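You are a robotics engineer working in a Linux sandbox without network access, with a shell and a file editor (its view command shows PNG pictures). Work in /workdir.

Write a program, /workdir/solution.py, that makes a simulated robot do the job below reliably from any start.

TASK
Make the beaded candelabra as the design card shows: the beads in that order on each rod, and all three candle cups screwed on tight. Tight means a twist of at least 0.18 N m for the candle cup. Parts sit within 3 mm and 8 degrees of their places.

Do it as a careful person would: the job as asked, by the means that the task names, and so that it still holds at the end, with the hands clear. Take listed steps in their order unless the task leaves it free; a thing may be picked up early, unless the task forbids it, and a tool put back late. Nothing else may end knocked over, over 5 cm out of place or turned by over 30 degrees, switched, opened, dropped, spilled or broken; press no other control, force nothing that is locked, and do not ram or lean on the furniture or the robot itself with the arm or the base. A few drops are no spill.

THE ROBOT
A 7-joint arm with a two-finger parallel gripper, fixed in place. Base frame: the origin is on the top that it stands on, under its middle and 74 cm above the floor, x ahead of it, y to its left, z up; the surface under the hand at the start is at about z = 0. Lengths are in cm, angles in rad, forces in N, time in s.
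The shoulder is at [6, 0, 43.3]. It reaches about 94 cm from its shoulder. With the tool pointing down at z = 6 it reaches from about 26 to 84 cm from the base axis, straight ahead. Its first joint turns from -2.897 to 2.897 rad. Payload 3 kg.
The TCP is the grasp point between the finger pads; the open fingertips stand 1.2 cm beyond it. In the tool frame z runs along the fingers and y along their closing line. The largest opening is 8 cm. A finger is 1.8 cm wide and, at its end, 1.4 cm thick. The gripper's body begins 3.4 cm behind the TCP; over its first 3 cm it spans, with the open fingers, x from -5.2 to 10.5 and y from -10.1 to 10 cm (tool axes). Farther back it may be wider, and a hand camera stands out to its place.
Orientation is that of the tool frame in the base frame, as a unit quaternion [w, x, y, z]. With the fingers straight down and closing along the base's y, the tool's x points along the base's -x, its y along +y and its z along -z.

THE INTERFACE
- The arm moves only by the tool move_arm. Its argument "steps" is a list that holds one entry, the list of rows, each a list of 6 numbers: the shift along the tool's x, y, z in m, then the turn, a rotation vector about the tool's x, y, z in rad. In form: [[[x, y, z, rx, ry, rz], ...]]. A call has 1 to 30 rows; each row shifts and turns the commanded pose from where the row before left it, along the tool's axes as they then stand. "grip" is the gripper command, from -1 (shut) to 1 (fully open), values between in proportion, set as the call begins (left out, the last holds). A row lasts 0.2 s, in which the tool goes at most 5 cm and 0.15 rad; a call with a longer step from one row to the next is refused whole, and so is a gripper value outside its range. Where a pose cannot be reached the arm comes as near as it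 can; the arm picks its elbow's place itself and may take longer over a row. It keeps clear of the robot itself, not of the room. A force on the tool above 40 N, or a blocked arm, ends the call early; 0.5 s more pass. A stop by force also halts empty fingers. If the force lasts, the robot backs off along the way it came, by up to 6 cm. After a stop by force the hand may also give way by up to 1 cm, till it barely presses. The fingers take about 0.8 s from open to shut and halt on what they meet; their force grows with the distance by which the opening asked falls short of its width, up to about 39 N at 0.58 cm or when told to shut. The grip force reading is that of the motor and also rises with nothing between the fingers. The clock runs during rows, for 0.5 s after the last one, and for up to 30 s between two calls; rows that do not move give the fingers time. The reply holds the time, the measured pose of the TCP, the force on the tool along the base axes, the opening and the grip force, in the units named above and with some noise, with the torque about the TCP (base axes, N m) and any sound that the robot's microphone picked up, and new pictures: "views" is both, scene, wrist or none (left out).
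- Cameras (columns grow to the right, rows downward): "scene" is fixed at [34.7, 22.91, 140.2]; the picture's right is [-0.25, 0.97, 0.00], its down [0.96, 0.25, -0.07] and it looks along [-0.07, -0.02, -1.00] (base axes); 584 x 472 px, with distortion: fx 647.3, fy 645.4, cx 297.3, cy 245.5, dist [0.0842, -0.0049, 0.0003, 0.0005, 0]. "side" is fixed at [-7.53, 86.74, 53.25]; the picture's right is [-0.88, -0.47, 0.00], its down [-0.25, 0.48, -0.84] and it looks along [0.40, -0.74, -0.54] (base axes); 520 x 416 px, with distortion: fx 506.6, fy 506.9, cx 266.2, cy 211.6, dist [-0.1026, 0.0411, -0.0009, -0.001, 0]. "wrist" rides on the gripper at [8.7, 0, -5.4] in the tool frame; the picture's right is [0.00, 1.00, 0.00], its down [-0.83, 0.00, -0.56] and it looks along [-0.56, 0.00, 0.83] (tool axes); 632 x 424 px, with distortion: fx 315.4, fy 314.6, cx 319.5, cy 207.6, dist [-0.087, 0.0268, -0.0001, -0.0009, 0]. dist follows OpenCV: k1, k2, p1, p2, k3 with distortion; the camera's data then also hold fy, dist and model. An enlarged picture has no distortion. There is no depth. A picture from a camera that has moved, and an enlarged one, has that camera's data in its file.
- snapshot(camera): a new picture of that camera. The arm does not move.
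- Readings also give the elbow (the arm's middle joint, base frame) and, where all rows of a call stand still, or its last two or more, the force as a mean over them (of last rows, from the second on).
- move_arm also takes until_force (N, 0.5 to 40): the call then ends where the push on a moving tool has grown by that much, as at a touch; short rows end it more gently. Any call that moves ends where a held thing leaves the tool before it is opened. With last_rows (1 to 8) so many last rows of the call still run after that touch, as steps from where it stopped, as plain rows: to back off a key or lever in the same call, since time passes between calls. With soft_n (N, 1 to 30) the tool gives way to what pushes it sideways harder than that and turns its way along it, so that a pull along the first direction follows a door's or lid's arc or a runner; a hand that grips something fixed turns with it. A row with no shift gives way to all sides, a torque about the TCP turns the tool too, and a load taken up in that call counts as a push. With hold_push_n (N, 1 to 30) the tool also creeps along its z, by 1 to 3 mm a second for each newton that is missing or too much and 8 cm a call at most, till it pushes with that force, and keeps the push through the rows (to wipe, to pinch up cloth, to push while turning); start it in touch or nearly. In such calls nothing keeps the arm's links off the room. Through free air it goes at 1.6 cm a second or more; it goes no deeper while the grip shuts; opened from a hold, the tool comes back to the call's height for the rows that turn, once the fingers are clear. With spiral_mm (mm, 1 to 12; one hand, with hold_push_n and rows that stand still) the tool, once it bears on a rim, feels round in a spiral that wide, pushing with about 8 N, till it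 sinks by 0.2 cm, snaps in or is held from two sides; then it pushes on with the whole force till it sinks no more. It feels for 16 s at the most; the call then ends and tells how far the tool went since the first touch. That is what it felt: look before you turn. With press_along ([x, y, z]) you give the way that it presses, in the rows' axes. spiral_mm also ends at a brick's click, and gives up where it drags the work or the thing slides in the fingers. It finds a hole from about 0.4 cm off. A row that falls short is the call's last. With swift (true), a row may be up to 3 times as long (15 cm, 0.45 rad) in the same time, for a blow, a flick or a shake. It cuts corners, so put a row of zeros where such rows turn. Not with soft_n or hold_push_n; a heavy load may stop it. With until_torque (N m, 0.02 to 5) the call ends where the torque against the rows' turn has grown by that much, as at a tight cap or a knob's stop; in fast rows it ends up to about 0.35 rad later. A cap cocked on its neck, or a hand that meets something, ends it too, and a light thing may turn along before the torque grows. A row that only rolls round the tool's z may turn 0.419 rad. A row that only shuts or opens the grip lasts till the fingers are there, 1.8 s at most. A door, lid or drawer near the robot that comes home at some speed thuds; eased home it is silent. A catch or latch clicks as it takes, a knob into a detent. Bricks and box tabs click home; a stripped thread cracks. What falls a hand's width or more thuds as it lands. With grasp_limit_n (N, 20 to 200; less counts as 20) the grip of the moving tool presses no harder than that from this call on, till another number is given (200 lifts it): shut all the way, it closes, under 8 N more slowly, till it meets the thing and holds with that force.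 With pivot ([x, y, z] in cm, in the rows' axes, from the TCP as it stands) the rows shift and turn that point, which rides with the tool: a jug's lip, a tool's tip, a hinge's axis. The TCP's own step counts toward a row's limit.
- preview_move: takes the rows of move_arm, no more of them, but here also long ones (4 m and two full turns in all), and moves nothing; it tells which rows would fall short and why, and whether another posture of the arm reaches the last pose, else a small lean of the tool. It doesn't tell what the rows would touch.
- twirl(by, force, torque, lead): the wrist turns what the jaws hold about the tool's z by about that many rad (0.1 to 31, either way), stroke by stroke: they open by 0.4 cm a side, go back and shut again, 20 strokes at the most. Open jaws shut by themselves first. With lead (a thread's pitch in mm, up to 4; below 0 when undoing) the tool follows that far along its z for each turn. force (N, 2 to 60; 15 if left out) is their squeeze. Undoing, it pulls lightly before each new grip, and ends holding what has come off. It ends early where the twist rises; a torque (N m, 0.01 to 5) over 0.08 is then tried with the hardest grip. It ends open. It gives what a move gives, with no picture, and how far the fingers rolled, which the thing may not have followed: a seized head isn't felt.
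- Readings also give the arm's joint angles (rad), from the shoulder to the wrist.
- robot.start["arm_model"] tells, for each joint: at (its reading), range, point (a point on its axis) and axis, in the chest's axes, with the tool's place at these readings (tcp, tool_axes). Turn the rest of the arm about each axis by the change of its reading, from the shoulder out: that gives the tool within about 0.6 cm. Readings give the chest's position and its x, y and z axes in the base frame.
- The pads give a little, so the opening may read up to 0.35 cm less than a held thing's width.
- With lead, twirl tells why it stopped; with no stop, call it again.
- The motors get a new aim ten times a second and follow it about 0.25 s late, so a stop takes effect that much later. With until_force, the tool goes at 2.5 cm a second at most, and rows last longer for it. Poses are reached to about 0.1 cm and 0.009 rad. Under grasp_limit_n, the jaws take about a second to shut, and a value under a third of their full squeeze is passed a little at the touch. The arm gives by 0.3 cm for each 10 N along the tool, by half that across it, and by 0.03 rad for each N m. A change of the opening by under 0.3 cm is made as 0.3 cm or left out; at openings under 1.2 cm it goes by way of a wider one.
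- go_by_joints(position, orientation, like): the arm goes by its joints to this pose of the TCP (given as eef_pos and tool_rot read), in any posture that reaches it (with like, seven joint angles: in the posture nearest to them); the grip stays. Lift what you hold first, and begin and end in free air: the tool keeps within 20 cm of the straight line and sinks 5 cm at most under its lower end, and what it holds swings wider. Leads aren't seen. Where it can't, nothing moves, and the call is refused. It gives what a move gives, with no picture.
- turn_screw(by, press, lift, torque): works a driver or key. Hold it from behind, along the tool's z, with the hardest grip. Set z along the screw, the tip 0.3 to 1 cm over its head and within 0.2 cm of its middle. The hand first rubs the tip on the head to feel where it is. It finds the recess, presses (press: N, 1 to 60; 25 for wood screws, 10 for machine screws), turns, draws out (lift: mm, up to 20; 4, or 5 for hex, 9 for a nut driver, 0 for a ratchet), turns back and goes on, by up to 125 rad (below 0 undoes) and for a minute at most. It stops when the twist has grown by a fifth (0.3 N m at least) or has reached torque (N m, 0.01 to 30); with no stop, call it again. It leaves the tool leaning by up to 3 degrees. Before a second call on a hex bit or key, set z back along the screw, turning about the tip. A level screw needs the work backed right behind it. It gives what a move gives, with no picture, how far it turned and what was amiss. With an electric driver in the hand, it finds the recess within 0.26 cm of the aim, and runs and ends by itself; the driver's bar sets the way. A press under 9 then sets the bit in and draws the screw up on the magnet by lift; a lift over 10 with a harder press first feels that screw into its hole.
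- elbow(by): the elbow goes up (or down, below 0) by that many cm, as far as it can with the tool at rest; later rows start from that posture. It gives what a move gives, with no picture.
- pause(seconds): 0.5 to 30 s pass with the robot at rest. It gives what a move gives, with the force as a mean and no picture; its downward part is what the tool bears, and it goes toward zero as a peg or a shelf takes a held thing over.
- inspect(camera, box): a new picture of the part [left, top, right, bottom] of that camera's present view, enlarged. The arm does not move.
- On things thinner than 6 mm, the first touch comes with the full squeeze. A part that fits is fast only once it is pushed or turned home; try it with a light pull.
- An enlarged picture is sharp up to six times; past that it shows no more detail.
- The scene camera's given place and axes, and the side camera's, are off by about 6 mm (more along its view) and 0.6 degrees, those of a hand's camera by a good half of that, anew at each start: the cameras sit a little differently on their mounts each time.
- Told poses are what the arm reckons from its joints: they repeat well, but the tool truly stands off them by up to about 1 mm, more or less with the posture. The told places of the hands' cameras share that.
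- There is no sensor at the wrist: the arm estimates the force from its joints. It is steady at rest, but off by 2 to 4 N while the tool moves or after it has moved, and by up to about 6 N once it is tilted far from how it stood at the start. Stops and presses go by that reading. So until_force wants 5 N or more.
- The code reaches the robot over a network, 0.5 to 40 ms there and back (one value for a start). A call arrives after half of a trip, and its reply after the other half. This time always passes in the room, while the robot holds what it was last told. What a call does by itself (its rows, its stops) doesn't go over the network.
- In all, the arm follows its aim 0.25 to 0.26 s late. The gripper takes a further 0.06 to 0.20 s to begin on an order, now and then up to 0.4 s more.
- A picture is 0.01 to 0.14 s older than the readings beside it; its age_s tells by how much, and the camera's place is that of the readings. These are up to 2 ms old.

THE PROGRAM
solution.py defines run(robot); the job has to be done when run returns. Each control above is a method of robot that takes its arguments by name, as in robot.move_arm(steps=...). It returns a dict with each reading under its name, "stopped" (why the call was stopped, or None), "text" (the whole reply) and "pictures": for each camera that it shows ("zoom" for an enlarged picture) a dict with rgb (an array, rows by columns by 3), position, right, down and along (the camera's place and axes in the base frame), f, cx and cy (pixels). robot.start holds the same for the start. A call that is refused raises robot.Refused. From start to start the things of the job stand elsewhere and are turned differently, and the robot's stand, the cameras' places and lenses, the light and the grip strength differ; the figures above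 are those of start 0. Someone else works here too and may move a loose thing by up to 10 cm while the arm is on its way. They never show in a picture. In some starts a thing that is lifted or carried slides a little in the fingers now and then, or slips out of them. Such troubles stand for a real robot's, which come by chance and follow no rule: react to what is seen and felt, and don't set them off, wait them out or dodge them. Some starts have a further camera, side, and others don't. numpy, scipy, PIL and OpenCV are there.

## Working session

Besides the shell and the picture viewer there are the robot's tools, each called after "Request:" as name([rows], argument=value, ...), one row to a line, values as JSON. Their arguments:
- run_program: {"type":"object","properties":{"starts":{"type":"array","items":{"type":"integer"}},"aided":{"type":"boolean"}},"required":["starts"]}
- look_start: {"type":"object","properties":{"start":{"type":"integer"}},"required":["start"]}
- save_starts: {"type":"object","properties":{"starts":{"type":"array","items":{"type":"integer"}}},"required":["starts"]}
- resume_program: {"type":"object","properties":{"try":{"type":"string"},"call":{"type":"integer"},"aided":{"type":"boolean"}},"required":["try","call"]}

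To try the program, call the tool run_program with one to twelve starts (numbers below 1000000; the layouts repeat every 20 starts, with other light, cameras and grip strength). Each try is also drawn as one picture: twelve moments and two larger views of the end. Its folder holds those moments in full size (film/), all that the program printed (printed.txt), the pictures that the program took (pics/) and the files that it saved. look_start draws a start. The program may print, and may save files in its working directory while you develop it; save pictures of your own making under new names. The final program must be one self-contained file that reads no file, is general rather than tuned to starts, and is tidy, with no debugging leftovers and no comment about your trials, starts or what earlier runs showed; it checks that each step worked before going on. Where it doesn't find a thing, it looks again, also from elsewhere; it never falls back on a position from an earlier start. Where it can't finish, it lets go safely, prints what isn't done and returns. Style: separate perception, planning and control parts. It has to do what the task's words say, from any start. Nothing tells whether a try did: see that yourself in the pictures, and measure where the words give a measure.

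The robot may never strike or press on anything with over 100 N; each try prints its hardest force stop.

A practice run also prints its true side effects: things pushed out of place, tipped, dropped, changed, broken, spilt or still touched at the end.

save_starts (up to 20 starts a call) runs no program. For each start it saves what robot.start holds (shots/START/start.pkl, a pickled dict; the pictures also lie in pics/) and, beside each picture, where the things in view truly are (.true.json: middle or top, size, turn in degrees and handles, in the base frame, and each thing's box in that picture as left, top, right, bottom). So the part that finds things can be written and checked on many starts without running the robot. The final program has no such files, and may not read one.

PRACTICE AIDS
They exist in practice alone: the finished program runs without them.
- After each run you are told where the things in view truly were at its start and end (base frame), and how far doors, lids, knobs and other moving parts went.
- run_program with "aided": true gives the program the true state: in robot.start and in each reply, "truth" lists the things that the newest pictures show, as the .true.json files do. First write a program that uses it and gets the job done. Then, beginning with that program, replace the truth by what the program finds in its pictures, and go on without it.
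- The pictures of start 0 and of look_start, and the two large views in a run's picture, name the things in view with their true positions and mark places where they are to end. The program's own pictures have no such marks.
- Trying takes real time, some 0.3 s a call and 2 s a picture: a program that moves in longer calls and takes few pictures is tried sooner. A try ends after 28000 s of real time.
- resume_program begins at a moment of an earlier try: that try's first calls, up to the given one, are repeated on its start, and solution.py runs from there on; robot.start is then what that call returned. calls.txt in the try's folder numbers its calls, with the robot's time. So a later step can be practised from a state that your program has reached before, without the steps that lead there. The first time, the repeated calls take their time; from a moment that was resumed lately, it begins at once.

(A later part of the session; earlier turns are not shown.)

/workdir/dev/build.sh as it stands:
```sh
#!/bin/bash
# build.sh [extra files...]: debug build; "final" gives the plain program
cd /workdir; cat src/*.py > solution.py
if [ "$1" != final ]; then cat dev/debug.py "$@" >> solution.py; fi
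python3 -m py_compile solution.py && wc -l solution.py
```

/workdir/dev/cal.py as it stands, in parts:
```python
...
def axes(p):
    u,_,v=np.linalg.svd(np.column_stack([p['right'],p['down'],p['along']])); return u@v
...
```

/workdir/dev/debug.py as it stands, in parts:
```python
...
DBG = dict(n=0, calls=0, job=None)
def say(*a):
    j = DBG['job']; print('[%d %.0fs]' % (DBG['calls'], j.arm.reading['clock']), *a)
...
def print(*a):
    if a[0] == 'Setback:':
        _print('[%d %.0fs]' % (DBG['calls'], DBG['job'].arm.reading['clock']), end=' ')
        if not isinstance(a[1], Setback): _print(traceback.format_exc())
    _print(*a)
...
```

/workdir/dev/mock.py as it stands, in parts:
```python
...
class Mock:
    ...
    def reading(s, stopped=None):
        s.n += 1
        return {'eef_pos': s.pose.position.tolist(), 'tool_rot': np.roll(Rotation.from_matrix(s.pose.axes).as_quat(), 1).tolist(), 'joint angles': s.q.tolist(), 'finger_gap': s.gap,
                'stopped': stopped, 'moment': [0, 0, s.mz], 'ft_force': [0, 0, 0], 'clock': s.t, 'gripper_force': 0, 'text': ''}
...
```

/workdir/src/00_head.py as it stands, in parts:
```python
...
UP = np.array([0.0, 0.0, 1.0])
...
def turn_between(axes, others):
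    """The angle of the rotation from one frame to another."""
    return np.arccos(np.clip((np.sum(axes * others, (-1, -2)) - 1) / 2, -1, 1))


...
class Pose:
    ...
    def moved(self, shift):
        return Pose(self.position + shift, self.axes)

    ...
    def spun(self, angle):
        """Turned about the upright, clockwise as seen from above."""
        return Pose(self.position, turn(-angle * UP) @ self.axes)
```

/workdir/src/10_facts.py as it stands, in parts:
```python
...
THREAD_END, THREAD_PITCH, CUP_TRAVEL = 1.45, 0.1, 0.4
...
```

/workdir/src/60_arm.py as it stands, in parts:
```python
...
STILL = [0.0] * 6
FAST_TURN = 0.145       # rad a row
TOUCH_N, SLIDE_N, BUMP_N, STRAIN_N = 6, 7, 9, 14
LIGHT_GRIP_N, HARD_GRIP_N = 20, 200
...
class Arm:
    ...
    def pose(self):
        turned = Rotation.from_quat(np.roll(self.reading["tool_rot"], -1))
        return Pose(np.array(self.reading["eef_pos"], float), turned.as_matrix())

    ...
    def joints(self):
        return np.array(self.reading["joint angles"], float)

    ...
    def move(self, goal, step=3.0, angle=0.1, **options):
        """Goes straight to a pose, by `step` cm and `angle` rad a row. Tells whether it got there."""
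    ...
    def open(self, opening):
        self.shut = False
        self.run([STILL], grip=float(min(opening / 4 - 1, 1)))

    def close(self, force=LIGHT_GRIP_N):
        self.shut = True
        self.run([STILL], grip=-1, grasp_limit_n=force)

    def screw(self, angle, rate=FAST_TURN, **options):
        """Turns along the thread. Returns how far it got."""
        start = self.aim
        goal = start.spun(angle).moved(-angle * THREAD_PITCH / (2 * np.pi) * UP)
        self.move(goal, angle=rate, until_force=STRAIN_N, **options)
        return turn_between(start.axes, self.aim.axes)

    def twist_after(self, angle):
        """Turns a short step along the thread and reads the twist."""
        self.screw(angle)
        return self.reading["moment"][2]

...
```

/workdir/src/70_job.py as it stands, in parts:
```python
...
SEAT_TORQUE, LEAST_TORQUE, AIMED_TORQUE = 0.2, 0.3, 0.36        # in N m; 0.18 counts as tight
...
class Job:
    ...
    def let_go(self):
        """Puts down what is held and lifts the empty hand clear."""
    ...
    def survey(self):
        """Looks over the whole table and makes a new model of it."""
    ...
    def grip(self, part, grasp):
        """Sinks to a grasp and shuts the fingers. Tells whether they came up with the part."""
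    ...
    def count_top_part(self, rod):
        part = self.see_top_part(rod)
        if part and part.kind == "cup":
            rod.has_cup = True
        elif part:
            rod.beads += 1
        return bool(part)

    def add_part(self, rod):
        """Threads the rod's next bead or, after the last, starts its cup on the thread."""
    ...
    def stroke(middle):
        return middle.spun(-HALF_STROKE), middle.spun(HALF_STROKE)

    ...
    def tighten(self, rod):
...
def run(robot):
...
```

```bash
cd /workdir; sed -n '1684,1700p' runs/032_start55/calls.txt; cat > tmp/x_wr.py <<'EOF'


def work(j):
    a = j.arm
    def show(tag):
        r = a.reading; d = Rotation.from_matrix(a.pose.axes @ a.aim.axes.T).as_rotvec()
        say('%-8s' % tag, 'e', (a.pose.position - a.aim.position).round(2), 'r', (1000 * d).round(0), 'F', r['ft_force'], 'M', r['moment'], 'g %.2f' % r['finger_gap'], a.joints.round(2), (r['stopped'] or '')[:40])
    def step(angle, **o):
        a.move(a.aim.spun(angle).moved(-angle * THREAD_PITCH / (2 * np.pi) * UP), angle=FAST_TURN, **o)
    show('start'); first = a.aim
    for variant in range(3):
        say('--- variant', variant)
        a.move(first, angle=FAST_TURN, until_force=BUMP_N); show('first')
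        for i in range(5): step(0.03, until_force=14); show('idle')
        a.close(HARD_GRIP_N if variant != 2 else 20); show('closed')
        if variant == 1:
            a.run([STILL] * 4); show('still')
        for i in range(6):
            step(0.07, **({'until_force': 14} if variant != 1 else {})); show('step')
        a.run([STILL] * 3); show('still')
        a.open(5.3); show('open')
        a.run([STILL] * 3); show('still')
Job.work = work
Job.let_go = lambda j: None
EOF
bash dev/build.sh tmp/x_wr.py
```

```text
1684 1928.8 s move_arm
1685 1928.8 s preview_move
1686 1929.7 s move_arm
1687 1930.4 s move_arm
1688 1931.1 s move_arm
1689 1931.8 s move_arm
1690 1932.5 s move_arm
1691 1933.3 s move_arm
1692 1934.9 s move_arm
1693 1935.6 s move_arm
1694 1937.5 s move_arm
1695 1937.6 s preview_move
1696 1938.5 s move_arm
1697 1939.2 s move_arm
1698 1939.9 s move_arm
1699 1940.6 s move_arm
1700 1941.3 s move_arm
2147 solution.py
```

Request:
resume_program(try="032_start55", call=1686)

```text
start 55: the program ran to its end; ended at 1995 s after 49 calls; force stops 0; side effects: none; picture: runs/033_start55/film.png
truly, at the start (base frame, cm): candelabra base middle [25.2, 14.7, 7.5], turned 108.0 degrees; spacer bead middle [16.9, 38.6, 1.3], turned -31.0 degrees; round bead middle [22.7, 34.2, 1.5], turned 36.0 degrees; barrel bead middle [-1.4, 30.0, 1.2], turned -153.0 degrees; spacer bead middle [3.0, 36.6, 1.3], turned -173.0 degrees; spacer bead middle [41.6, -2.9, 1.3], turned -129.0 degrees; round bead middle [51.4, -9.5, 2.1], turned 153.0 degrees; barrel bead middle [37.3, 0.2, 2.1], turned -145.0 degrees; spacer bead middle [45.8, -6.2, 1.3], turned -66.0 degrees; spacer bead middle [47.2, -12.6, 1.3], turned -172.0 degrees; round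 bead middle [20.3, 47.9, 1.5], turned -60.0 degrees; disc bead middle [39.8, 5.3, 1.4], turned 97.0 degrees; barrel bead middle [7.7, 33.3, 2.1], turned -25.0 degrees; disc bead middle [49.2, -2.5, 1.4], turned -65.0 degrees; round bead middle [10.4, 36.9, 2.1], turned -128.0 degrees; spacer bead middle [45.3, 8.8, 1.3], turned -71.0 degrees
truly, at the end (base frame, cm): candelabra base middle [59.2, 15.8, 6.8], turned 141.0 degrees; spacer bead middle [66.6, 11.5, 7.4], turned -23.0 degrees; round bead middle [64.1, 8.4, 5.7], turned 165.0 degrees; barrel bead middle [59.7, 16.4, 7.1], turned 12.0 degrees; spacer bead middle [56.6, 12.6, 4.9], turned 16.0 degrees; spacer bead middle [63.1, 7.2, 5.0], turned 162.0 degrees; round bead middle [51.0, 19.2, 5.6], turned 134.0 degrees; barrel bead middle [65.6, 10.3, 6.7], turned -70.0 degrees; spacer bead middle [53.5, 22.2, 7.5], turned -105.0 degrees; spacer bead middle [62.8, 20.2, 9.3], turned 140.0 degrees; round bead middle [61.8, 19.0, 8.6], turned -48.0 degrees; disc bead middle [58.6, 15.1, 6.4], turned 142.0 degrees; barrel bead middle [52.5, 21.1, 6.7], turned 160.0 degrees; disc bead middle [60.8, 17.7, 7.9], turned 132.0 degrees; round bead middle [57.6, 13.8, 5.6], turned -58.0 degrees; spacer bead middle [50.0, 18.0, 4.9], turned -155.0 degrees
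0.35  0.19] 
[49 1995s] still    e [ 0.08  0.01 -0.01] r [ 1.  1. -6.] F [-1.4, 0.4, -0.7] M [-0.18, -0.17, 0.0] g 5.29 [ 0.49  0.31  0.38  2.64  2.57 -0.35  0.19] 
Not done: the first outer rod lacks the beads gold, teal, blue, gold; the cup of the first outer rod is not on; the middle rod lacks the beads gold, green, purple, blue, purple, green, gold; the cup of the middle rod is not on; the second outer rod lacks the beads gold, teal, blue, gold; the cup of the second outer rod is not on
                                                                                                                                                                                                                                                                                                                                                                                                                                                                                                                                                                                                                                                                                                                                                                                                                                                                                                                                                                                                                                                                                                                                                                                                                                                                                                                                                                                                                                                                                                                                                                                                                                                                                                                                                                                                                                                                                                                                                                                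                                                                                                END
```

```bash
cd /workdir; cut -c1-200 runs/033_start55/printed.txt | head -60
```

```text
[0 1951s] start    e [0. 0. 0.] r [0. 0. 0.] F [0.1, -0.9, -0.2] M [-0.02, 0.07, -0.03] g 5.32 [ 0.54  0.27  0.44  2.73  2.34 -0.3  -0.05] 
[0 1951s] --- variant 0
[1 1952s] first    e [0.01 0.01 0.01] r [ 2. -1.  0.] F [0.2, -0.9, -0.2] M [-0.02, 0.11, -0.06] g 5.32 [ 0.54  0.27  0.43  2.73  2.34 -0.3  -0.05] 
[2 1952s] idle     e [0.01 0.   0.01] r [1. 2. 3.] F [-0.2, 0.0, -0.7] M [-0.13, -0.01, -0.14] g 5.32 [ 0.54  0.27  0.43  2.72  2.35 -0.3  -0.04] 
[3 1953s] idle     e [0.01 0.01 0.01] r [ 0. -2.  2.] F [1.1, -0.7, -1.1] M [-0.09, 0.1, -0.04] g 5.32 [ 0.54  0.28  0.43  2.72  2.36 -0.31 -0.02] 
[4 1954s] idle     e [0.01 0.02 0.  ] r [ 1. -0. -1.] F [-0.7, -0.4, 0.8] M [-0.06, -0.04, -0.04] g 5.32 [ 0.53  0.28  0.43  2.71  2.38 -0.31 -0.01] 
[5 1955s] idle     e [0.04 0.03 0.08] r [ 1. -2.  2.] F [-1.5, 1.8, 0.3] M [-0.3, -0.13, 0.01] g 5.32 [ 0.52  0.28  0.43  2.71  2.39 -0.31  0.  ] 
[6 1955s] idle     e [0.02 0.02 0.07] r [-1. -1. -1.] F [-0.6, 0.2, -1.2] M [-0.2, -0.03, -0.06] g 5.32 [ 0.52  0.28  0.43  2.7   2.4  -0.32  0.02] 
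[7 1957s] closed   e [0.02 0.03 0.05] r [ 7.  2. -3.] F [-0.6, -0.3, -0.4] M [-0.14, -0.13, -0.02] g 0.00 [ 0.52  0.28  0.43  2.7   2.41 -0.31  0.01] 
[8 1957s] step     e [0.02 0.02 0.06] r [ 6. -2. -3.] F [0.4, 1.5, 0.0] M [-0.26, 0.06, -0.04] g 0.00 [ 0.51  0.28  0.42  2.7   2.43 -0.32  0.04] 
[9 1958s] step     e [0.04 0.07 0.07] r [ 6.  4. -2.] F [-0.1, 0.5, 0.9] M [-0.12, -0.08, 0.0] g 0.00 [ 0.49  0.3   0.43  2.68  2.47 -0.33  0.06] 
[10 1959s] step     e [0.07 0.06 0.09] r [ 6.  2. -3.] F [0.6, 1.0, -0.8] M [-0.24, -0.04, 0.02] g 0.00 [ 0.49  0.3   0.42  2.67  2.49 -0.33  0.09] 
[11 1960s] step     e [0.06 0.06 0.09] r [ 6.  1. -6.] F [1.5, -1.0, 0.5] M [-0.05, -0.01, -0.01] g 0.00 [ 0.48  0.3   0.41  2.66  2.52 -0.34  0.13] 
[12 1960s] step     e [0.07 0.07 0.09] r [ 6.  1. -4.] F [1.5, 1.1, -0.7] M [-0.24, -0.09, -0.08] g 0.00 [ 0.48  0.3   0.4   2.65  2.55 -0.34  0.16] 
[13 1961s] step     e [ 0.08 -0.01  0.09] r [ 6. -0. -2.] F [-2.1, 0.5, 0.9] M [-0.11, -0.34, -0.07] g 0.00 [ 0.48  0.31  0.4   2.65  2.57 -0.35  0.19] 
[14 1962s] still    e [0.08 0.03 0.08] r [ 6. -0. -2.] F [-2.7, 0.4, 0.7] M [-0.08, -0.41, -0.06] g 0.00 [ 0.48  0.31  0.4   2.64  2.57 -0.35  0.19] 
[15 1963s] open     e [0.08 0.03 0.08] r [ 6. -0. -2.] F [-2.6, 0.3, 0.7] M [-0.08, -0.39, -0.06] g 5.26 [ 0.48  0.31  0.4   2.64  2.57 -0.35  0.19] 
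[16 1964s] still    e [0.08 0.03 0.08] r [ 6. -0. -2.] F [-2.7, 0.3, 0.7] M [-0.11, -0.38, -0.06] g 5.26 [ 0.48  0.31  0.4   2.64  2.57 -0.35  0.19] 
[16 1964s] --- variant 1
[17 1966s] first    e [-0.01 -0.02  0.05] r [ 7. -0.  3.] F [0.1, 0.0, -1.0] M [-0.26, -0.1, -0.06] g 5.26 [ 0.56  0.26  0.4   2.73  2.37 -0.29 -0.09] 
[18 1967s] idle     e [0.05 0.03 0.07] r [ 6.  7. -2.] F [-0.5, 1.1, 0.5] M [-0.38, -0.16, 0.04] g 5.26 [ 0.53  0.27  0.41  2.71  2.4  -0.3  -0.1 ] 
[19 1967s] idle     e [0.05 0.04 0.06] r [6. 6. 3.] F [0.3, -0.1, -0.1] M [-0.17, -0.04, 0.05] g 5.26 [ 0.53  0.28  0.41  2.71  2.41 -0.3  -0.09] 
[20 1968s] idle     e [0.04 0.04 0.05] r [7. 7. 2.] F [-0.2, 0.0, 0.3] M [-0.12, -0.06, -0.05] g 5.26 [ 0.53  0.28  0.41  2.7   2.42 -0.3  -0.08] 
[21 1969s] idle     e [0.03 0.04 0.05] r [6. 7. 2.] F [-1.2, 0.4, 1.7] M [-0.21, -0.19, -0.01] g 5.26 [ 0.53  0.28  0.41  2.7   2.44 -0.31 -0.06] 
[22 1969s] idle     e [0.04 0.04 0.05] r [ 6.  7. -2.] F [1.2, -0.2, 0.0] M [-0.16, 0.06, -0.16] g 5.26 [ 0.53  0.28  0.4   2.69  2.45 -0.31 -0.05] 
[23 1971s] closed   e [0.04 0.04 0.04] r [ 6.  7. -2.] F [1.2, -0.2, 0.1] M [-0.15, 0.07, -0.13] g 0.00 [ 0.53  0.28  0.4   2.69  2.45 -0.31 -0.05] 
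[24 1972s] still    e [0.04 0.04 0.04] r [ 6.  7. -2.] F [1.1, -0.3, 0.1] M [-0.15, 0.06, -0.15] g 0.00 [ 0.53  0.28  0.4   2.69  2.45 -0.31 -0.05] 
[25 1973s] step     e [0.05 0.05 0.05] r [ 7.  6. -2.] F [-0.2, -1.2, 0.1] M [-0.01, -0.07, 0.08] g 0.00 [ 0.52  0.29  0.4   2.68  2.48 -0.32 -0.02] 
[26 1974s] step     e [0.07 0.06 0.06] r [ 7.  3. -1.] F [-0.8, 0.8, 0.4] M [-0.15, -0.17, 0.13] g 0.00 [ 0.52  0.29  0.39  2.67  2.5  -0.32  0.02] 
[27 1974s] step     e [0.08 0.06 0.07] r [ 7.  3. -0.] F [0.4, 0.2, 1.2] M [-0.08, 0.09, 0.06] g 0.00 [ 0.52  0.3   0.38  2.66  2.53 -0.33  0.05] 
[28 1975s] step     e [0.08 0.08 0.06] r [ 8.  2. -1.] F [1.3, 0.3, -0.1] M [-0.12, 0.11, -0.09] g 0.00 [ 0.52  0.3   0.38  2.66  2.55 -0.33  0.09] 
[29 1976s] step     e [0.09 0.07 0.05] r [ 7. -0.  0.] F [1.0, -0.9, 1.8] M [0.01, 0.12, -0.04] g 0.00 [ 0.51  0.3   0.37  2.65  2.58 -0.34  0.12] 
[30 1976s] step     e [ 0.04 -0.01  0.02] r [8. 1. 1.] F [0.5, 0.1, -0.8] M [-0.14, 0.09, 0.02] g 0.00 [ 0.51  0.3   0.36  2.64  2.6  -0.34  0.15] 
[31 1978s] still    e [0.03 0.   0.02] r [8. 1. 1.] F [0.5, 0.1, -0.8] M [-0.15, 0.07, 0.03] g 0.00 [ 0.51  0.3   0.36  2.64  2.6  -0.34  0.15] 
[32 1979s] open     e [0.04 0.   0.01] r [8. 1. 1.] F [0.5, 0.1, -0.8] M [-0.14, 0.08, 0.01] g 5.32 [ 0.51  0.3   0.36  2.64  2.6  -0.34  0.15] 
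[33 1980s] still    e [0.04 0.   0.01] r [8. 1. 1.] F [0.6, 0.2, -0.8] M [-0.15, 0.08, 0.01] g 5.32 [ 0.51  0.3   0.36  2.64  2.6  -0.34  0.15] 
[33 1980s] --- variant 2
[34 1981s] first    e [ 0.06  0.   -0.02] r [ 1.  4. -0.] F [-1.9, -1.0, -0.6] M [-0.09, -0.27, -0.09] g 5.32 [ 0.53  0.27  0.44  2.72  2.36 -0.3  -0.08] 
[35 1982s] idle     e [0.03 0.06 0.05] r [0. 4. 1.] F [-2.2, -0.9, -0.1] M [-0.06, -0.29, -0.06] g 5.32 [ 0.53  0.28  0.43  2.72  2.37 -0.3  -0.06] 
[36 1982s] idle     e [ 0.07 -0.02  0.04] r [2. 4. 1.] F [-1.1, 1.1, -0.2] M [-0.22, -0.17, -0.01] g 5.32 [ 0.52  0.28  0.43  2.71  2.38 -0.31 -0.05] 
[37 1983s] idle     e [0.09 0.02 0.04] r [ 0.  2. -1.] F [-0.2, 0.0, 0.1] M [-0.11, -0.05, -0.03] g 5.32 [ 0.52  0.28  0.43  2.71  2.39 -0.31 -0.03] 
[38 1984s] idle     e [0.08 0.01 0.04] r [-0.  2. -4.] F [-0.2, -0.8, 0.0] M [-0.09, -0.05, -0.03] g 5.32 [ 0.52  0.28  0.43  2.7   2.4  -0.31 -0.02] 
[39 1985s] idle     e [0.08 0.01 0.04] r [-1.  2. -5.] F [0.3, -1.2, -2.4] M [-0.07, -0.07, -0.08] g 5.32 [ 0.52  0.29  0.42  2.7   2.42 -0.32 -0.  ] 
[40 1987s] closed   e [0.09 0.   0.02] r [-1.  2. -5.] F [0.3, -1.1, -2.5] M [-0.09, -0.03, -0.06] g 0.00 [ 0.52  0.29  0.42  2.7   2.42 -0.32 -0.  ] 
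[41 1988s] step     e [0.09 0.01 0.03] r [ 0.  1. -6.] F [0.1, 0.2, -2.9] M [-0.19, -0.02, -0.01] g 0.00 [ 0.52  0.29  0.42  2.69  2.44 -0.32  0.03] 
[42 1989s] step     e [0.09 0.05 0.02] r [ 0.  2. -5.] F [-0.1, 1.8, -0.4] M [-0.26, -0.05, 0.07] g 0.00 [ 0.51  0.3   0.41  2.68  2.47 -0.33  0.06] 
[43 1989s] step     e [ 0.05  0.02 -0.  ] r [ 1.  1. -6.] F [-0.1, 1.4, 0.4] M [-0.25, -0.13, 0.19] g 0.00 [ 0.51  0.3   0.4   2.67  2.5  -0.33  0.1 ] 
[44 1990s] step     e [ 0.05  0.01 -0.  ] r [-1.  0. -0.] F [-0.1, 2.3, -0.6] M [-0.35, -0.08, 0.07] g 0.00 [ 0.5   0.3   0.4   2.66  2.52 -0.34  0.13] 
[45 1991s] step     e [ 0.06  0.01 -0.  ] r [1. 0. 0.] F [0.3, 1.5, 0.4] M [-0.36, 0.09, 0.01] g 0.00 [ 0.5   0.31  0.39  2.65  2.55 -0.34  0.16] 
[46 1992s] step     e [ 0.08  0.01 -0.  ] r [1. 1. 1.] F [0.2, -1.1, 0.4] M [-0.03, -0.02, -0.02] g 0.00 [ 0.5   0.31  0.38  2.64  2.57 -0.35  0.19] 
[47 1993s] still    e [ 0.07  0.01 -0.02] r [ 1.  1. -6.] F [0.5, -0.2, -1.1] M [-0.1, 0.02, 0.0] g 0.00 [ 0.49  0.31  0.38  2.64  2.58 -0.35  0.19] 
[48 1994s] open     e [ 0.08  0.01 -0.01] r [ 1.  1. -6.] F [-1.4, 0.4, -0.7] M [-0.17, -0.16, 0.0] g 5.29 [ 0.49  0.31  0.38  2.64  2.57 -0.35  0.19] 
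[49 1995s] still    e [ 0.08  0.01 -0.01] r [ 1.  1. -6.] F [-1.4, 0.4, -0.7] M [-0.18, -0.17, 0.0] g 5.29 [ 0.49  0.31  0.38  2.64  2.57 -0.35  0.19] 
Not done: the first outer rod lacks the beads gold, teal, blue, gold; the cup of the first outer rod is not on; the middle rod lacks the beads gold, green, purple, blue, purple, green, gold; the cup o
                                                                                                                                                                                                        
```

View /workdir/runs/033_start55/film.png

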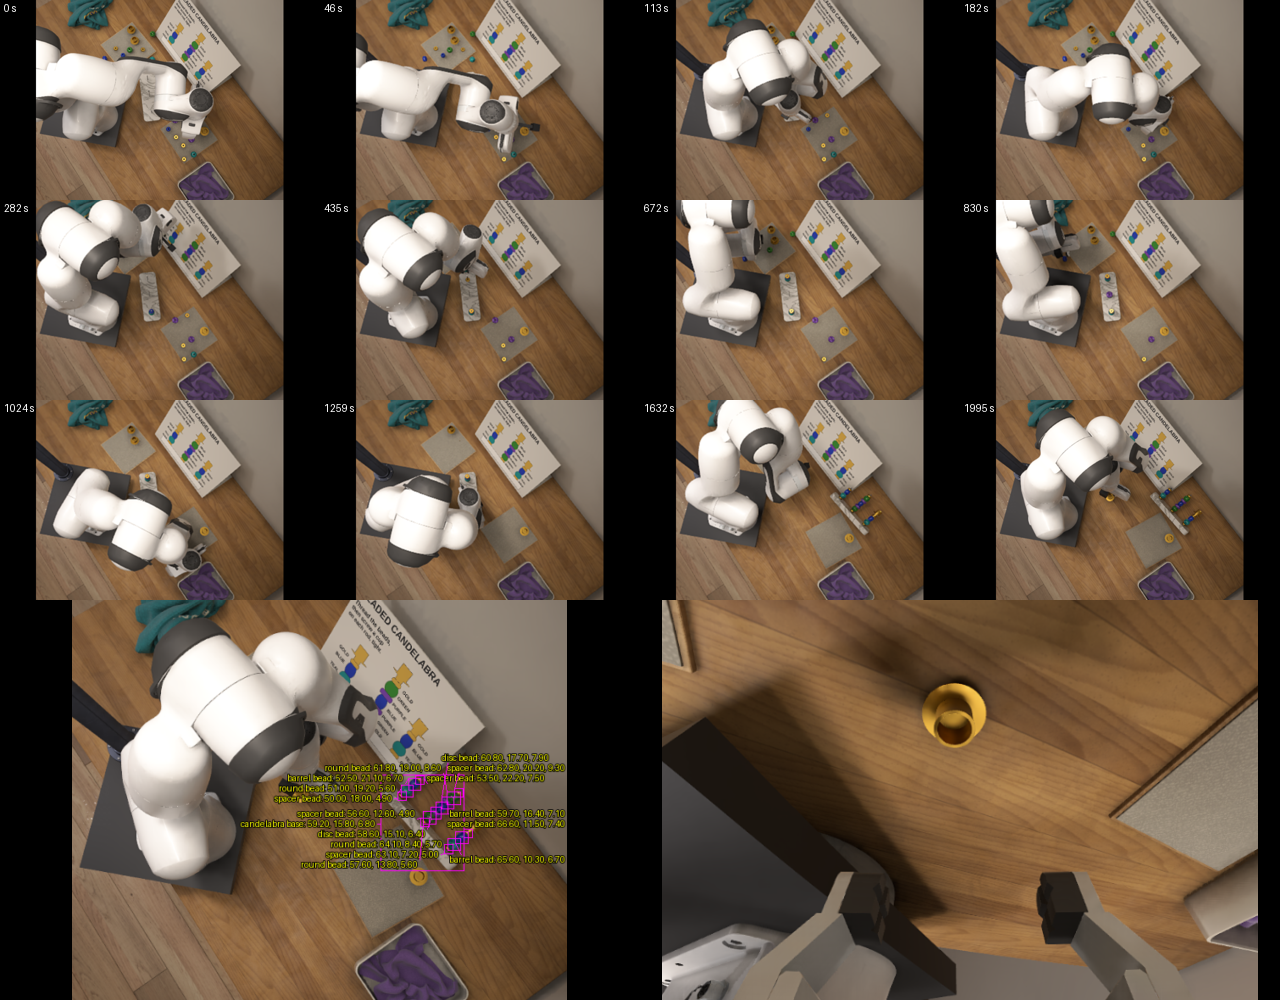

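```bash
cd /workdir; cat > tmp/x_wr.py <<'EOF'


def show(a, tag):
    r = a.reading; d = Rotation.from_matrix(a.pose.axes @ a.aim.axes.T).as_rotvec()
    say('  %-7s' % tag, 'e', (a.pose.position - a.aim.position).round(2), 'r', (1000 * d).round(0), 'F', r['ft_force'], 'M', r['moment'], 'g %.2f' % r['finger_gap'], a.joints.round(2), (r['stopped'] or '')[:150])
def turn_cup(self, rod, grip, middle):
    arm, (first, last) = self.arm, self.stroke(middle)
    arm.move(first, angle=FAST_TURN, until_force=BUMP_N)
    idle = np.mean([arm.twist_after(0.03) for _ in range(5)]) if rod.seated else None
    start, pull = arm.aim, -arm.pose.position
    if rod.seated: show(arm, 'idle')
    arm.close(HARD_GRIP_N if rod.seated else LIGHT_GRIP_N)
    pull += arm.pose.position
    if rod.seated:
        show(arm, 'closed')
        twists = [0.0] * 4
        for i in range(int(turn_between(start.axes, last.axes) / 0.07)):
            twists.append(arm.twist_after(0.07) - idle)
            if i < 2 or arm.reading['stopped']: show(arm, 'step')
            if np.mean(twists[-4:]) > AIMED_TORQUE: break
            if arm.reading['stopped'] and i > 2: break
        DBG['tw'].clear()
        twist = np.mean(twists[-4:]); show(arm, 'end')
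        arm.run([STILL] * 3); show(arm, 'held'); held = arm.reading['moment'][2]
        rod.tight = twist > LEAST_TORQUE and rod.turned > 24.6
    else:
        arm.screw(turn_between(start.axes, last.axes), until_torque=0.36)
    rod.turned += turn_between(start.axes, arm.aim.axes)
    pull += arm.pose.position
    arm.open(grip.opening)
    if rod.seated:
        show(arm, 'open'); free = arm.reading['moment'][2]
        say('RESULT turned %.1f twist %.2f idle %.2f drop %.2f' % (rod.turned, twist, idle, held - free), np.array(twists[4:]))
    else: say('stroke %.1f' % rod.turned, arm.joints.round(1), DBG.get('F'))
    rod.seated |= rod.turned > 20
    middle.position[:2] += 0.6 * (pull - arm.pose.position)[:2]
Job.turn_cup = turn_cup
def work(j):
    j.let_go(); j.survey()
    b = j.world.base.centre
    rod = j.rods[1] if b[0] < 27 or abs(b[1] - 2.2) < 0.5 else j.rods[0]
    for _ in range(5):
        try:
            while rod.beads < len(rod.design): j.add_part(rod)
            if not rod.has_cup: j.add_part(rod)
            j.tighten(rod); return
        except Setback as e:
            print('Setback:', e); j.let_go(); j.survey()
            if j.unchecked: j.count_top_part(j.unchecked); j.unchecked = None
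Job.work = work
Job.left_to_do = lambda j: []
EOF
bash dev/build.sh tmp/x_wr.py
```

```text
2174 solution.py
```

Request:
run_program(starts=[53,55,57,43])

```text
start 53: the program ran to its end; ended at 691 s after 644 calls; force stops 0; side effects: none; picture: runs/034_start53/film.png
truly, at the start (base frame, cm): candelabra base middle [33.5, 13.5, 7.5], turned -90.0 degrees; spacer bead middle [40.4, 44.4, 1.3], turned 90.0 degrees; round bead middle [26.5, 43.6, 2.1], turned 130.0 degrees; barrel bead middle [33.0, 48.8, 2.1], turned 170.0 degrees; spacer bead middle [27.9, 30.1, 0.9], turned -69.0 degrees; spacer bead middle [40.5, -10.3, 1.3], turned -74.0 degrees; round bead middle [53.3, -20.7, 1.3], turned 14.0 degrees; barrel bead middle [25.5, -15.0, 2.1], turned 174.0 degrees; spacer bead middle [33.7, -12.0, 1.3], turned -148.0 degrees; spacer bead middle [44.4, -23.4, 1.3], turned 155.0 degrees; round bead middle [45.2, 49.5, 1.4], turned 50.0 degrees; disc bead middle [24.2, -3.0, 0.9], turned -1.0 degrees; barrel bead middle [33.8, 37.8, 2.1], turned 170.0 degrees; disc bead middle [33.9, -17.2, 1.4], turned -108.0 degrees; round bead middle [26.5, 38.4, 2.1], turned -70.0 degrees; spacer bead middle [42.2, -4.5, 1.3], turned 111.0 degrees
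truly, at the end (base frame, cm): candelabra base middle [33.4, 13.2, 7.5], turned -91.0 degrees; spacer bead middle [40.4, 44.4, 1.3], turned 90.0 degrees; round bead middle [33.3, 4.8, 4.7], turned 13.0 degrees; barrel bead middle [33.0, 48.8, 2.1], turned 170.0 degrees; spacer bead middle [33.3, 4.7, 3.0], turned 105.0 degrees; spacer bead middle [40.5, -10.3, 1.3], turned -74.0 degrees; round bead middle [53.3, -20.7, 1.3], turned 14.0 degrees; barrel bead middle [25.5, -15.0, 2.1], turned 174.0 degrees; spacer bead middle [33.7, -12.0, 1.3], turned -148.0 degrees; spacer bead middle [44.4, -23.4, 1.3], turned 155.0 degrees; round bead middle [45.3, 49.5, 1.4], turned 50.0 degrees; disc bead middle [24.2, -3.0, 0.9], turned -1.0 degrees; barrel bead middle [33.3, 4.7, 7.3], turned 29.0 degrees; disc bead middle [33.9, -17.2, 1.4], turned -108.0 degrees; round bead middle [26.5, 38.4, 2.1], turned -70.0 degrees; spacer bead middle [33.3, 4.7, 9.0], turned -15.0 degrees
0.26] 
[640 687s]   open    e [0.02 0.01 0.02] r [ 0.  3. -9.] F [-0.2, 0.2, -0.3] M [-0.19, 0.0, -0.06] g 5.32 [ 0.45  0.42 -0.54  2.74 -1.71 -0.22  0.26] 
[640 687s] RESULT turned 26.3 twist 0.37 idle -0.07 drop 0.22 [0.16 0.36 0.36 0.24 0.27 0.3  0.39 0.52]
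[644 690s] !! move_arm [33.41, 4.94, 25.58] [-0.5, 0.8, 0.7] 5.32 ['out of reach, approached as far as the arm can: row 2 (row 2: joint 5, 6 at its end (1 is at the shoulder); short by 1.8 cm and 0.0 rad)']
The candelabra is complete.
                                                                                                                                                                                                                                                                                                                                                                                                                                                                                                                                                                                                                                                                                                                                                                                                                                                                                                                                                                                                                                                                                                                                                                                                                                                                                                                                                                                                                                                                                                                                                                                                                                                                                                                                                                                                                                                                                                                                                                                                                                                                                END

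start 55: the program ran to its end; ended at 775 s after 734 calls; force stops 0; side effects: none; picture: runs/034_start55/film.png
truly, at the start (base frame, cm): candelabra base middle [25.2, 14.7, 7.5], turned 108.0 degrees; spacer bead middle [16.9, 38.6, 1.3], turned -31.0 degrees; round bead middle [22.7, 34.2, 1.5], turned 36.0 degrees; barrel bead middle [-1.4, 30.0, 1.2], turned -153.0 degrees; spacer bead middle [3.0, 36.6, 1.3], turned -173.0 degrees; spacer bead middle [41.6, -2.9, 1.3], turned -129.0 degrees; round bead middle [51.4, -9.5, 2.1], turned 153.0 degrees; barrel bead middle [37.3, 0.2, 2.1], turned -145.0 degrees; spacer bead middle [45.8, -6.2, 1.3], turned -66.0 degrees; spacer bead middle [47.2, -12.6, 1.3], turned -172.0 degrees; round bead middle [20.3, 47.9, 1.5], turned -60.0 degrees; disc bead middle [39.8, 5.3, 1.4], turned 97.0 degrees; barrel bead middle [7.7, 33.3, 2.1], turned -25.0 degrees; disc bead middle [49.2, -2.5, 1.4], turned -65.0 degrees; round bead middle [10.4, 36.9, 2.1], turned -128.0 degrees; spacer bead middle [45.3, 8.8, 1.3], turned -71.0 degrees
truly, at the end (base frame, cm): candelabra base middle [25.4, 14.7, 7.5], turned 106.0 degrees; spacer bead middle [25.4, 14.7, 13.7], turned 157.0 degrees; round bead middle [22.7, 34.2, 1.5], turned 36.0 degrees; barrel bead middle [-1.4, 30.0, 1.2], turned -153.0 degrees; spacer bead middle [3.0, 36.6, 1.3], turned -173.0 degrees; spacer bead middle [25.4, 14.7, 3.0], turned 125.0 degrees; round bead middle [51.4, -9.5, 2.1], turned 153.0 degrees; barrel bead middle [25.5, 14.7, 8.4], turned 136.0 degrees; spacer bead middle [45.8, -6.2, 1.3], turned -66.0 degrees; spacer bead middle [47.2, -12.6, 1.3], turned -172.0 degrees; round bead middle [25.4, 14.7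, 12.0], turned -101.0 degrees; disc bead middle [25.4, 14.7, 6.5], turned -4.0 degrees; barrel bead middle [7.7, 33.3, 2.1], turned -25.0 degrees; disc bead middle [25.4, 14.7, 10.2], turned 64.0 degrees; round bead middle [25.4, 14.7, 4.7], turned -75.0 degrees; spacer bead middle [45.3, 8.8, 1.3], turned -71.0 degrees
n    e [-0.04  0.08 -0.07] r [-3.  2.  7.] F [1.7, -0.3, 0.5] M [-0.01, 0.27, 0.03] g 5.26 [-0.    0.31  0.92  2.78  2.17 -0.3  -0.18] 
[730 771s] RESULT turned 27.6 twist 0.37 idle 0.05 drop 0.22 [0.3  0.29 0.27 0.27 0.29 0.4  0.35 0.32 0.31 0.33 0.45 0.4 ]
[734 774s] !! move_arm [25.13, 14.79, 26.48] [0.2, -0.7, -1.2] 5.26 ['out of reach, approached as far as the arm can: row 2 (row 2: joint 5, 6 at its end (1 is at the shoulder); short by 0.9 cm and 0.0 rad)']
The candelabra is complete.
                                                                                                                                                                                                                                                                                                                                                                                                                                                                                                                                                                                                                                                                                                                                                                                                                                                                                                                                                                                                                                                                                                                                                                                                                                                                                                                                                                                                                                                                                                                                                                                                                                             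                                                                                                                                                                                                                                                                                                                                                                                                                                   END

start 57: the program ran to its end; ended at 1080 s after 961 calls; force stops 0; side effects: none; picture: runs/034_start57/film.png
truly, at the start (base frame, cm): 
truly, at the end (base frame, cm): 
6] 
[957 1076s]   open    e [-0.01  0.03  0.06] r [ 0.  4. -0.] F [-0.6, 1.1, -0.6] M [-0.03, -0.01, 0.22] g 5.25 [-0.23  0.42  0.47  2.72  1.85 -0.19 -1.56] 
[957 1076s] RESULT turned 26.3 twist 0.42 idle 0.16 drop 0.30 [0.09 0.05 0.07 0.42 0.3  0.48 0.48]
[961 1079s] !! move_arm [33.57, -0.78, 25.73] [-0.6, 2.2, -1.2] 5.25 ['out of reach, approached as far as the arm can: row 2 (row 2: joint 5, 6 at its end (1 is at the shoulder); short by 1.7 cm and 0.0 rad)']
The candelabra is complete.
                                                                                                                                                                                                                                                                                                                                                                                                                                                                                                                                                                                                                                                                                                                                                                                                                                                                                                                                                                                                                                                                                                                                                                                                                                                                                                               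                                                                                                                                                                                                                                                                                                                                                                                                                                                                                                                                                                                                                                                                                                                                                                 END

start 43: the program ran to its end; ended at 797 s after 810 calls; force stops 37, the hardest at 100 N; side effects: none; picture: runs/034_start43/film.png
truly, at the start (base frame, cm): candelabra base middle [37.9, 2.2, 7.5], turned 86.0 degrees; spacer bead middle [33.6, 30.8, 1.3], turned -20.0 degrees; round bead middle [26.5, 30.6, 2.1], turned 135.0 degrees; barrel bead middle [29.0, 42.5, 1.3], turned -27.0 degrees; spacer bead middle [29.1, 24.8, 1.3], turned 69.0 degrees; spacer bead middle [24.7, -27.6, 1.3], turned 91.0 degrees; round bead middle [29.5, -33.5, 2.1], turned 152.0 degrees; barrel bead middle [27.0, -16.7, 2.1], turned 131.0 degrees; spacer bead middle [31.1, -22.2, 1.3], turned -149.0 degrees; spacer bead middle [22.1, -35.9, 0.9], turned 169.0 degrees; round bead middle [23.0, 37.2, 2.1], turned 100.0 degrees; disc bead middle [39.1, -29.8, 1.4], turned -118.0 degrees; barrel bead middle [28.1, 19.5, 2.1], turned -60.0 degrees; disc bead middle [31.2, -27.4, 1.4], turned -109.0 degrees; round bead middle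 [42.4, 22.1, 2.1], turned -88.0 degrees; spacer bead middle [24.6, -22.4, 1.3], turned -29.0 degrees
truly, at the end (base frame, cm): candelabra base middle [38.2, 2.0, 7.5], turned 117.0 degrees; spacer bead middle [33.6, 30.8, 1.3], turned -20.0 degrees; round bead middle [26.5, 30.6, 2.1], turned 135.0 degrees; barrel bead middle [29.0, 42.5, 1.3], turned -27.0 degrees; spacer bead middle [38.2, 2.0, 3.0], turned -61.0 degrees; spacer bead middle [24.7, -27.6, 1.3], turned 91.0 degrees; round bead middle [29.5, -33.5, 2.1], turned 152.0 degrees; barrel bead middle [27.0, -16.7, 2.1], turned 131.0 degrees; spacer bead middle [38.2, 1.9, 13.7], turned -104.0 degrees; spacer bead middle [22.1, -35.9, 0.9], turned 169.0 degrees; round bead middle [38.2, 1.9, 12.0], turned 18.0 degrees; disc bead middle [38.2, 2.0, 10.2], turned -78.0 degrees; barrel bead middle [38.2, 2.0, 8.4], turned -74.0 degrees; disc bead middle [38.2, 2.0, 6.5], turned -2.0 degrees; round bead middle [38.2, 2.0, 4.7], turned -1.0 degrees; spacer bead middle [24.6, -22.4, 1.3], turned -29.0 degrees
.96 -0.2   0.08 -2.46] 
[805 791s]   held    e [0.1  0.17 0.03] r [  6. -10. -12.] F [-0.9, 8.8, 3.4] M [-0.34, 0.02, 0.67] g 4.23 [-0.22  0.09  0.23  2.96 -0.2   0.08 -2.44] 
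[806 793s]   open    e [ 0.17  0.2  -0.01] r [  1.  -4. -14.] F [-0.6, 1.2, -1.7] M [-0.06, -0.05, 0.14] g 5.33 [-0.21  0.09  0.22  2.96 -0.22  0.09 -2.43] 
[806 793s] RESULT turned 26.6 twist 0.42 idle 0.22 drop 0.53 [ 0.03 -0.22  0.31  0.15  0.29 -0.13 -0.08  0.31  0.23  0.43  0.42  0.6 ]
The candelabra is complete.
                                                                                                                                                                                                                                                                                                                                                                                                                                                                                                                                                                                                                                                                                                                                                                                                                                                                                                                                                                                                                                                                                                                                                                                                                                                                                                                                                                                                                                                                                                                                                                                                                                                                                                                                                                                                                                                                                                                                                                                                                                                                                END
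```

```bash
cd /workdir; grep -n -E 'plan_turning|RESULT|Setback|stroke' runs/034_start43/printed.txt | cut -c1-170 | tail -42; grep -n -A22 -m1 ' idle  ' runs/034_start43/printed.txt | cut -c1-330
```

```text
155:[410 421s] plan_turning [38.04  2.22 17.64] yaw 170 pitch 0 roll 0 cost 0.8 q [-0.  -0.2  0.1  3.   0.   0.3 -2.9] 0.0s
158:[426 441s] stroke 1.6 [ 0.   0.   0.1  3.   0.   0.2 -2.4] ([1.6, 3.0, -0.8], 0.19, 19.1, '')
159:[431 448s] stroke 2.7 [ 0.   0.   0.1  3.  -0.   0.2 -2.3] ([-0.9, -0.7, 0.7], 0.29, 18.6, '')
160:[436 455s] stroke 3.8 [ 0.   0.   0.1  3.   0.   0.2 -2.3] ([-0.2, -1.2, -1.5], 0.19, 18.2, '')
161:[441 461s] stroke 4.9 [-0.   0.   0.1  3.   0.   0.2 -2.4] ([0.0, -0.1, -0.3], 0.17, 19.0, '')
162:[446 468s] stroke 6.0 [-0.   0.   0.1  3.  -0.   0.2 -2.3] ([1.2, 0.8, 0.8], 0.25, 17.9, '')
163:[451 475s] stroke 7.1 [-0.   0.   0.1  3.  -0.   0.2 -2.3] ([-0.5, 0.4, -1.6], 0.26, 18.3, '')
164:[456 481s] stroke 8.2 [-0.   0.   0.1  3.  -0.   0.2 -2.3] ([-1.8, 0.5, -1.0], 0.28, 18.2, '')
165:[461 488s] stroke 9.3 [-0.   0.   0.1  3.  -0.   0.2 -2.3] ([0.2, 0.0, -1.7], 0.14, 17.8, '')
166:[466 495s] stroke 10.4 [-0.   0.   0.1  3.  -0.   0.2 -2.3] ([-0.2, -0.5, -1.0], 0.16, 18.1, '')
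167:[471 501s] stroke 11.5 [-0.   0.   0.1  3.  -0.   0.2 -2.3] ([1.1, -1.2, 0.2], 0.13, 18.4, '')
168:[476 508s] stroke 12.6 [-0.   0.   0.1  3.  -0.   0.2 -2.3] ([-0.9, -1.2, 0.0], 0.15, 18.1, '')
169:[481 514s] stroke 13.7 [-0.   0.   0.1  3.   0.   0.2 -2.4] ([0.5, -0.3, -2.2], 0.31, 17.8, '')
170:[486 520s] stroke 14.8 [-0.   0.   0.1  3.   0.   0.2 -2.3] ([-1.3, -1.2, -0.7], 0.16, 18.3, '')
171:[491 527s] stroke 15.9 [-0.   0.   0.1  3.  -0.   0.2 -2.3] ([-1.6, 1.6, -1.9], 0.14, 18.7, '')
172:[496 533s] stroke 17.0 [-0.   0.   0.1  3.   0.   0.2 -2.3] ([0.7, 0.5, -0.9], 0.09, 18.1, '')
173:[501 540s] stroke 18.1 [-0.   0.   0.1  3.   0.   0.2 -2.4] ([1.0, 1.8, -1.2], 0.34, 18.0, '')
174:[506 547s] stroke 19.2 [-0.   0.   0.1  3.   0.   0.2 -2.4] ([-1.9, 2.1, -1.1], 0.15, 17.6, '')
175:[511 554s] stroke 20.3 [-0.   0.   0.1  3.   0.   0.2 -2.4] ([-0.9, 0.3, -1.1], 0.21, 18.2, '')
176:[513 556s] plan_turning [37.9   2.15 15.88] yaw 170 pitch 0 roll 0 cost 0.9 q [ 0.  -0.2  0.1  3.   0.   0.3 -2.9] 0.0s
186:[543 583s] RESULT turned 21.3 twist 0.03 idle 0.16 drop 0.02 [ 0.12  0.    0.12  0.11  0.08  0.02 -0.01  0.    0.04  0.03 -0.06  0.06  0.06]
194:[566 602s] RESULT turned 22.2 twist 0.06 idle 0.19 drop 0.04 [-0.03 -0.02 -0.05  0.08  0.01  0.07  0.1   0.09  0.07  0.02  0.15  0.07  0.01]
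202:[589 621s] RESULT turned 23.1 twist 0.01 idle 0.11 drop 0.02 [ 0.03  0.11  0.09  0.03  0.01 -0.03 -0.06 -0.01  0.05  0.01 -0.01  0.02  0.02]
212:[603 634s] RESULT turned 23.1 twist 0.08 idle 0.14 drop -0.08 [ 0.12  0.16  0.09 -0.05]
222:[617 646s] RESULT turned 23.1 twist 0.08 idle 0.15 drop -0.04 [0.14 0.1  0.03 0.04]
232:[631 657s] RESULT turned 23.1 twist -0.02 idle 0.16 drop 0.03 [-0.07 -0.01  0.07 -0.08]
243:[645 668s] RESULT turned 23.2 twist -0.12 idle 0.28 drop 0.06 [-0.09 -0.13 -0.01 -0.24]
257:[659 679s] RESULT turned 23.2 twist 0.06 idle 0.16 drop 0.14 [0.1  0.07 0.01 0.05]
265:[682 696s] RESULT turned 24.1 twist -0.14 idle 0.16 drop 0.04 [ 0.13 -0.02 -0.01 -0.07  0.01  0.01 -0.02 -0.11 -0.08 -0.11 -0.17 -0.25 -0.04]
277:[696 708s] RESULT turned 24.1 twist -0.06 idle 0.15 drop -0.03 [-0.14 -0.05 -0.04 -0.01]
296:[710 718s] RESULT turned 24.1 twist 0.06 idle 0.10 drop 0.06 [ 0.   -0.06  0.25  0.05]
316:[724 728s] RESULT turned 24.1 twist -0.12 idle 0.21 drop 0.20 [ 0.12 -0.26 -0.21 -0.13]
338:[738 738s] RESULT turned 24.1 twist 0.01 idle 0.12 drop 0.12 [-0.02  0.04  0.02  0.01]
346:[761 754s] RESULT turned 25.0 twist 0.12 idle 0.11 drop 0.02 [-0.01  0.09  0.01 -0.14  0.05  0.19  0.14  0.01 -0.    0.09  0.02  0.13  0.25]
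354:[784 774s] RESULT turned 25.9 twist 0.16 idle 0.27 drop 0.22 [-0.03 -0.11 -0.08  0.01  0.03 -0.01 -0.12 -0.05 -0.01  0.1   0.1   0.21  0.24]
362:[806 793s] RESULT turned 26.6 twist 0.42 idle 0.22 drop 0.53 [ 0.03 -0.22  0.31  0.15  0.29 -0.13 -0.08  0.31  0.23  0.43  0.42  0.6 ]
179:[527 570s]   idle    e [ 0.04 -0.03  0.01] r [ 2.  0. -1.] F [-1.0, 1.0, -1.1] M [0.08, -0.1, 0.18] g 5.62 [-0.03  0.1   0.08  2.95 -0.06  0.1  -3.26] 
180-[528 571s]   closed  e [ 0.04 -0.    0.01] r [2. 0. 1.] F [-2.2, 1.0, -0.4] M [0.11, -0.21, 0.21] g 4.27 [-0.03  0.1   0.08  2.95 -0.06  0.1  -3.26] 
181-[529 572s]   step    e [0.04 0.01 0.01] r [2. 0. 1.] F [-0.4, 1.9, -2.1] M [0.03, 0.03, 0.28] g 4.27 [-0.02  0.1   0.07  2.95 -0.05  0.1  -3.19] 
182-[530 572s]   step    e [ 0.02  0.03 -0.02] r [2. 0. 3.] F [1.6, 0.3, -1.8] M [0.14, 0.29, 0.16] g 4.27 [-0.    0.1   0.06  2.95 -0.04  0.1  -3.13] 
183-[541 580s]   end     e [ 0.07  0.11 -0.01] r [ 1. -3.  6.] F [0.1, 6.2, -0.7] M [0.11, 0.0, 0.22] g 4.27 [ 0.14  0.1  -0.05  2.95  0.06  0.09 -2.44] 
184-[542 582s]   held    e [ 0.07  0.11 -0.01] r [ 1. -3.  1.] F [0.1, 5.9, -1.0] M [0.1, -0.01, 0.21] g 4.27 [ 0.14  0.1  -0.05  2.95  0.06  0.09 -2.43] 
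185-[543 583s]   open    e [ 0.07  0.11 -0.01] r [ 1. -3.  1.] F [-0.5, 0.4, -1.0] M [0.1, 0.0, 0.19] g 5.27 [ 0.14  0.1  -0.06  2.95  0.06  0.09 -2.43] 
186-[543 583s] RESULT turned 21.3 twist 0.03 idle 0.16 drop 0.02 [ 0.12  0.    0.12  0.11  0.08  0.02 -0.01  0.    0.04  0.03 -0.06  0.06  0.06]
187-[550 589s]   idle    e [ 0.04 -0.05  0.02] r [ 0. -4. -1.] F [0.9, 2.3, -1.7] M [-0.11, 0.28, 0.2] g 5.27 [-0.09  0.1   0.12  2.95 -0.12  0.09 -3.22] 
188-[551 590s]   closed  e [ 0.04 -0.03  0.02] r [ 0. -4. -1.] F [1.3, 1.9, -1.3] M [-0.12, 0.34, 0.22] g 4.27 [-0.09  0.1   0.12  2.95 -0.12  0.09 -3.22] 
189-[552 591s]   step    e [ 0.04 -0.03  0.02] r [ 0. -4. -1.] F [-0.5, 1.9, -1.4] M [0.07, 0.2, 0.16] g 4.27 [-0.07  0.1   0.11  2.95 -0.11  0.09 -3.15] 
190-[553 592s]   step    e [ 0.04 -0.02  0.02] r [ 0. -4.  3.] F [-1.4, 0.1, -1.1] M [-0.04, -0.07, 0.17] g 4.27 [-0.06  0.1   0.1   2.95 -0.1   0.09 -3.09] 
191-[564 600s]   end     e [0.05 0.1  0.01] r [1. 2. 6.] F [0.1, 5.1, -0.6] M [0.21, -0.02, 0.2] g 4.27 [ 0.09  0.1  -0.01  2.95  0.02  0.1  -2.41] 
192-[565 601s]   held    e [0.06 0.1  0.01] r [1. 2. 1.] F [-0.1, 5.1, -0.4] M [0.22, -0.05, 0.17] g 4.27 [ 0.09  0.1  -0.01  2.95  0.02  0.1  -2.4 ] 
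193-[566 602s]   open    e [0.05 0.1  0.  ] r [ 1.  2. -1.] F [-0.5, -0.2, -0.4] M [0.21, -0.05, 0.13] g 5.26 [ 0.09  0.1  -0.01  2.95  0.02  0.1  -2.4 ] 
194-[566 602s] RESULT turned 22.2 twist 0.06 idle 0.19 drop 0.04 [-0.03 -0.02 -0.05  0.08  0.01  0.07  0.1   0.09  0.07  0.02  0.15  0.07  0.01]
195-[573 608s]   idle    e [-0.   -0.03 -0.  ] r [-2.  2. -1.] F [-0.3, 2.5, -0.4] M [0.04, 0.02, 0.1] g 5.26 [-0.13  0.1   0.15  2.95 -0.16  0.1  -3.18] 
196-[574 609s]   closed  e [-0.   -0.03 -0.  ] r [-2.  2. -1.] F [-0.1, 2.5, -0.4] M [0.06, 0.0, 0.1] g 4.27 [-0.13  0.1   0.15  2.95 -0.16  0.1  -3.18] 
197-[575 610s]   step    e [-0.01 -0.02  0.  ] r [-2.  2.  3.] F [0.1, 2.9, -0.6] M [0.1, 0.06, 0.14] g 4.27 [-0.11  0.1   0.14  2.95 -0.15  0.1  -3.12] 
198-[576 610s]   step    e [-0.01 -0.01  0.  ] r [-2.  2.  3.] F [0.7, 1.1, -1.3] M [0.04, 0.13, 0.22] g 4.27 [-0.1   0.1   0.13  2.95 -0.14  0.1  -3.06] 
199-[587 618s]   end     e [0.03 0.06 0.  ] r [1. 4. 6.] F [2.0, 6.1, -0.9] M [0.09, 0.4, 0.13] g 4.21 [ 0.03  0.1   0.03  2.95 -0.01  0.1  -2.38] 
200-[588 620s]   held    e [0.03 0.06 0.  ] r [1. 4. 6.] F [2.0, 6.0, -0.9] M [0.07, 0.41, 0.13] g 4.21 [ 0.03  0.1   0.03  2.95 -0.01  0.1  -2.38] 
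201-[589 621s]   open    e [ 0.03  0.06 -0.01] r [1. 4. 4.] F [1.8, 0.5, -0.8] M [0.08, 0.39, 0.11] g 5.33 [ 0.04  0.1   0.03  2.95 -0.01  0.1  -2.38] 
```

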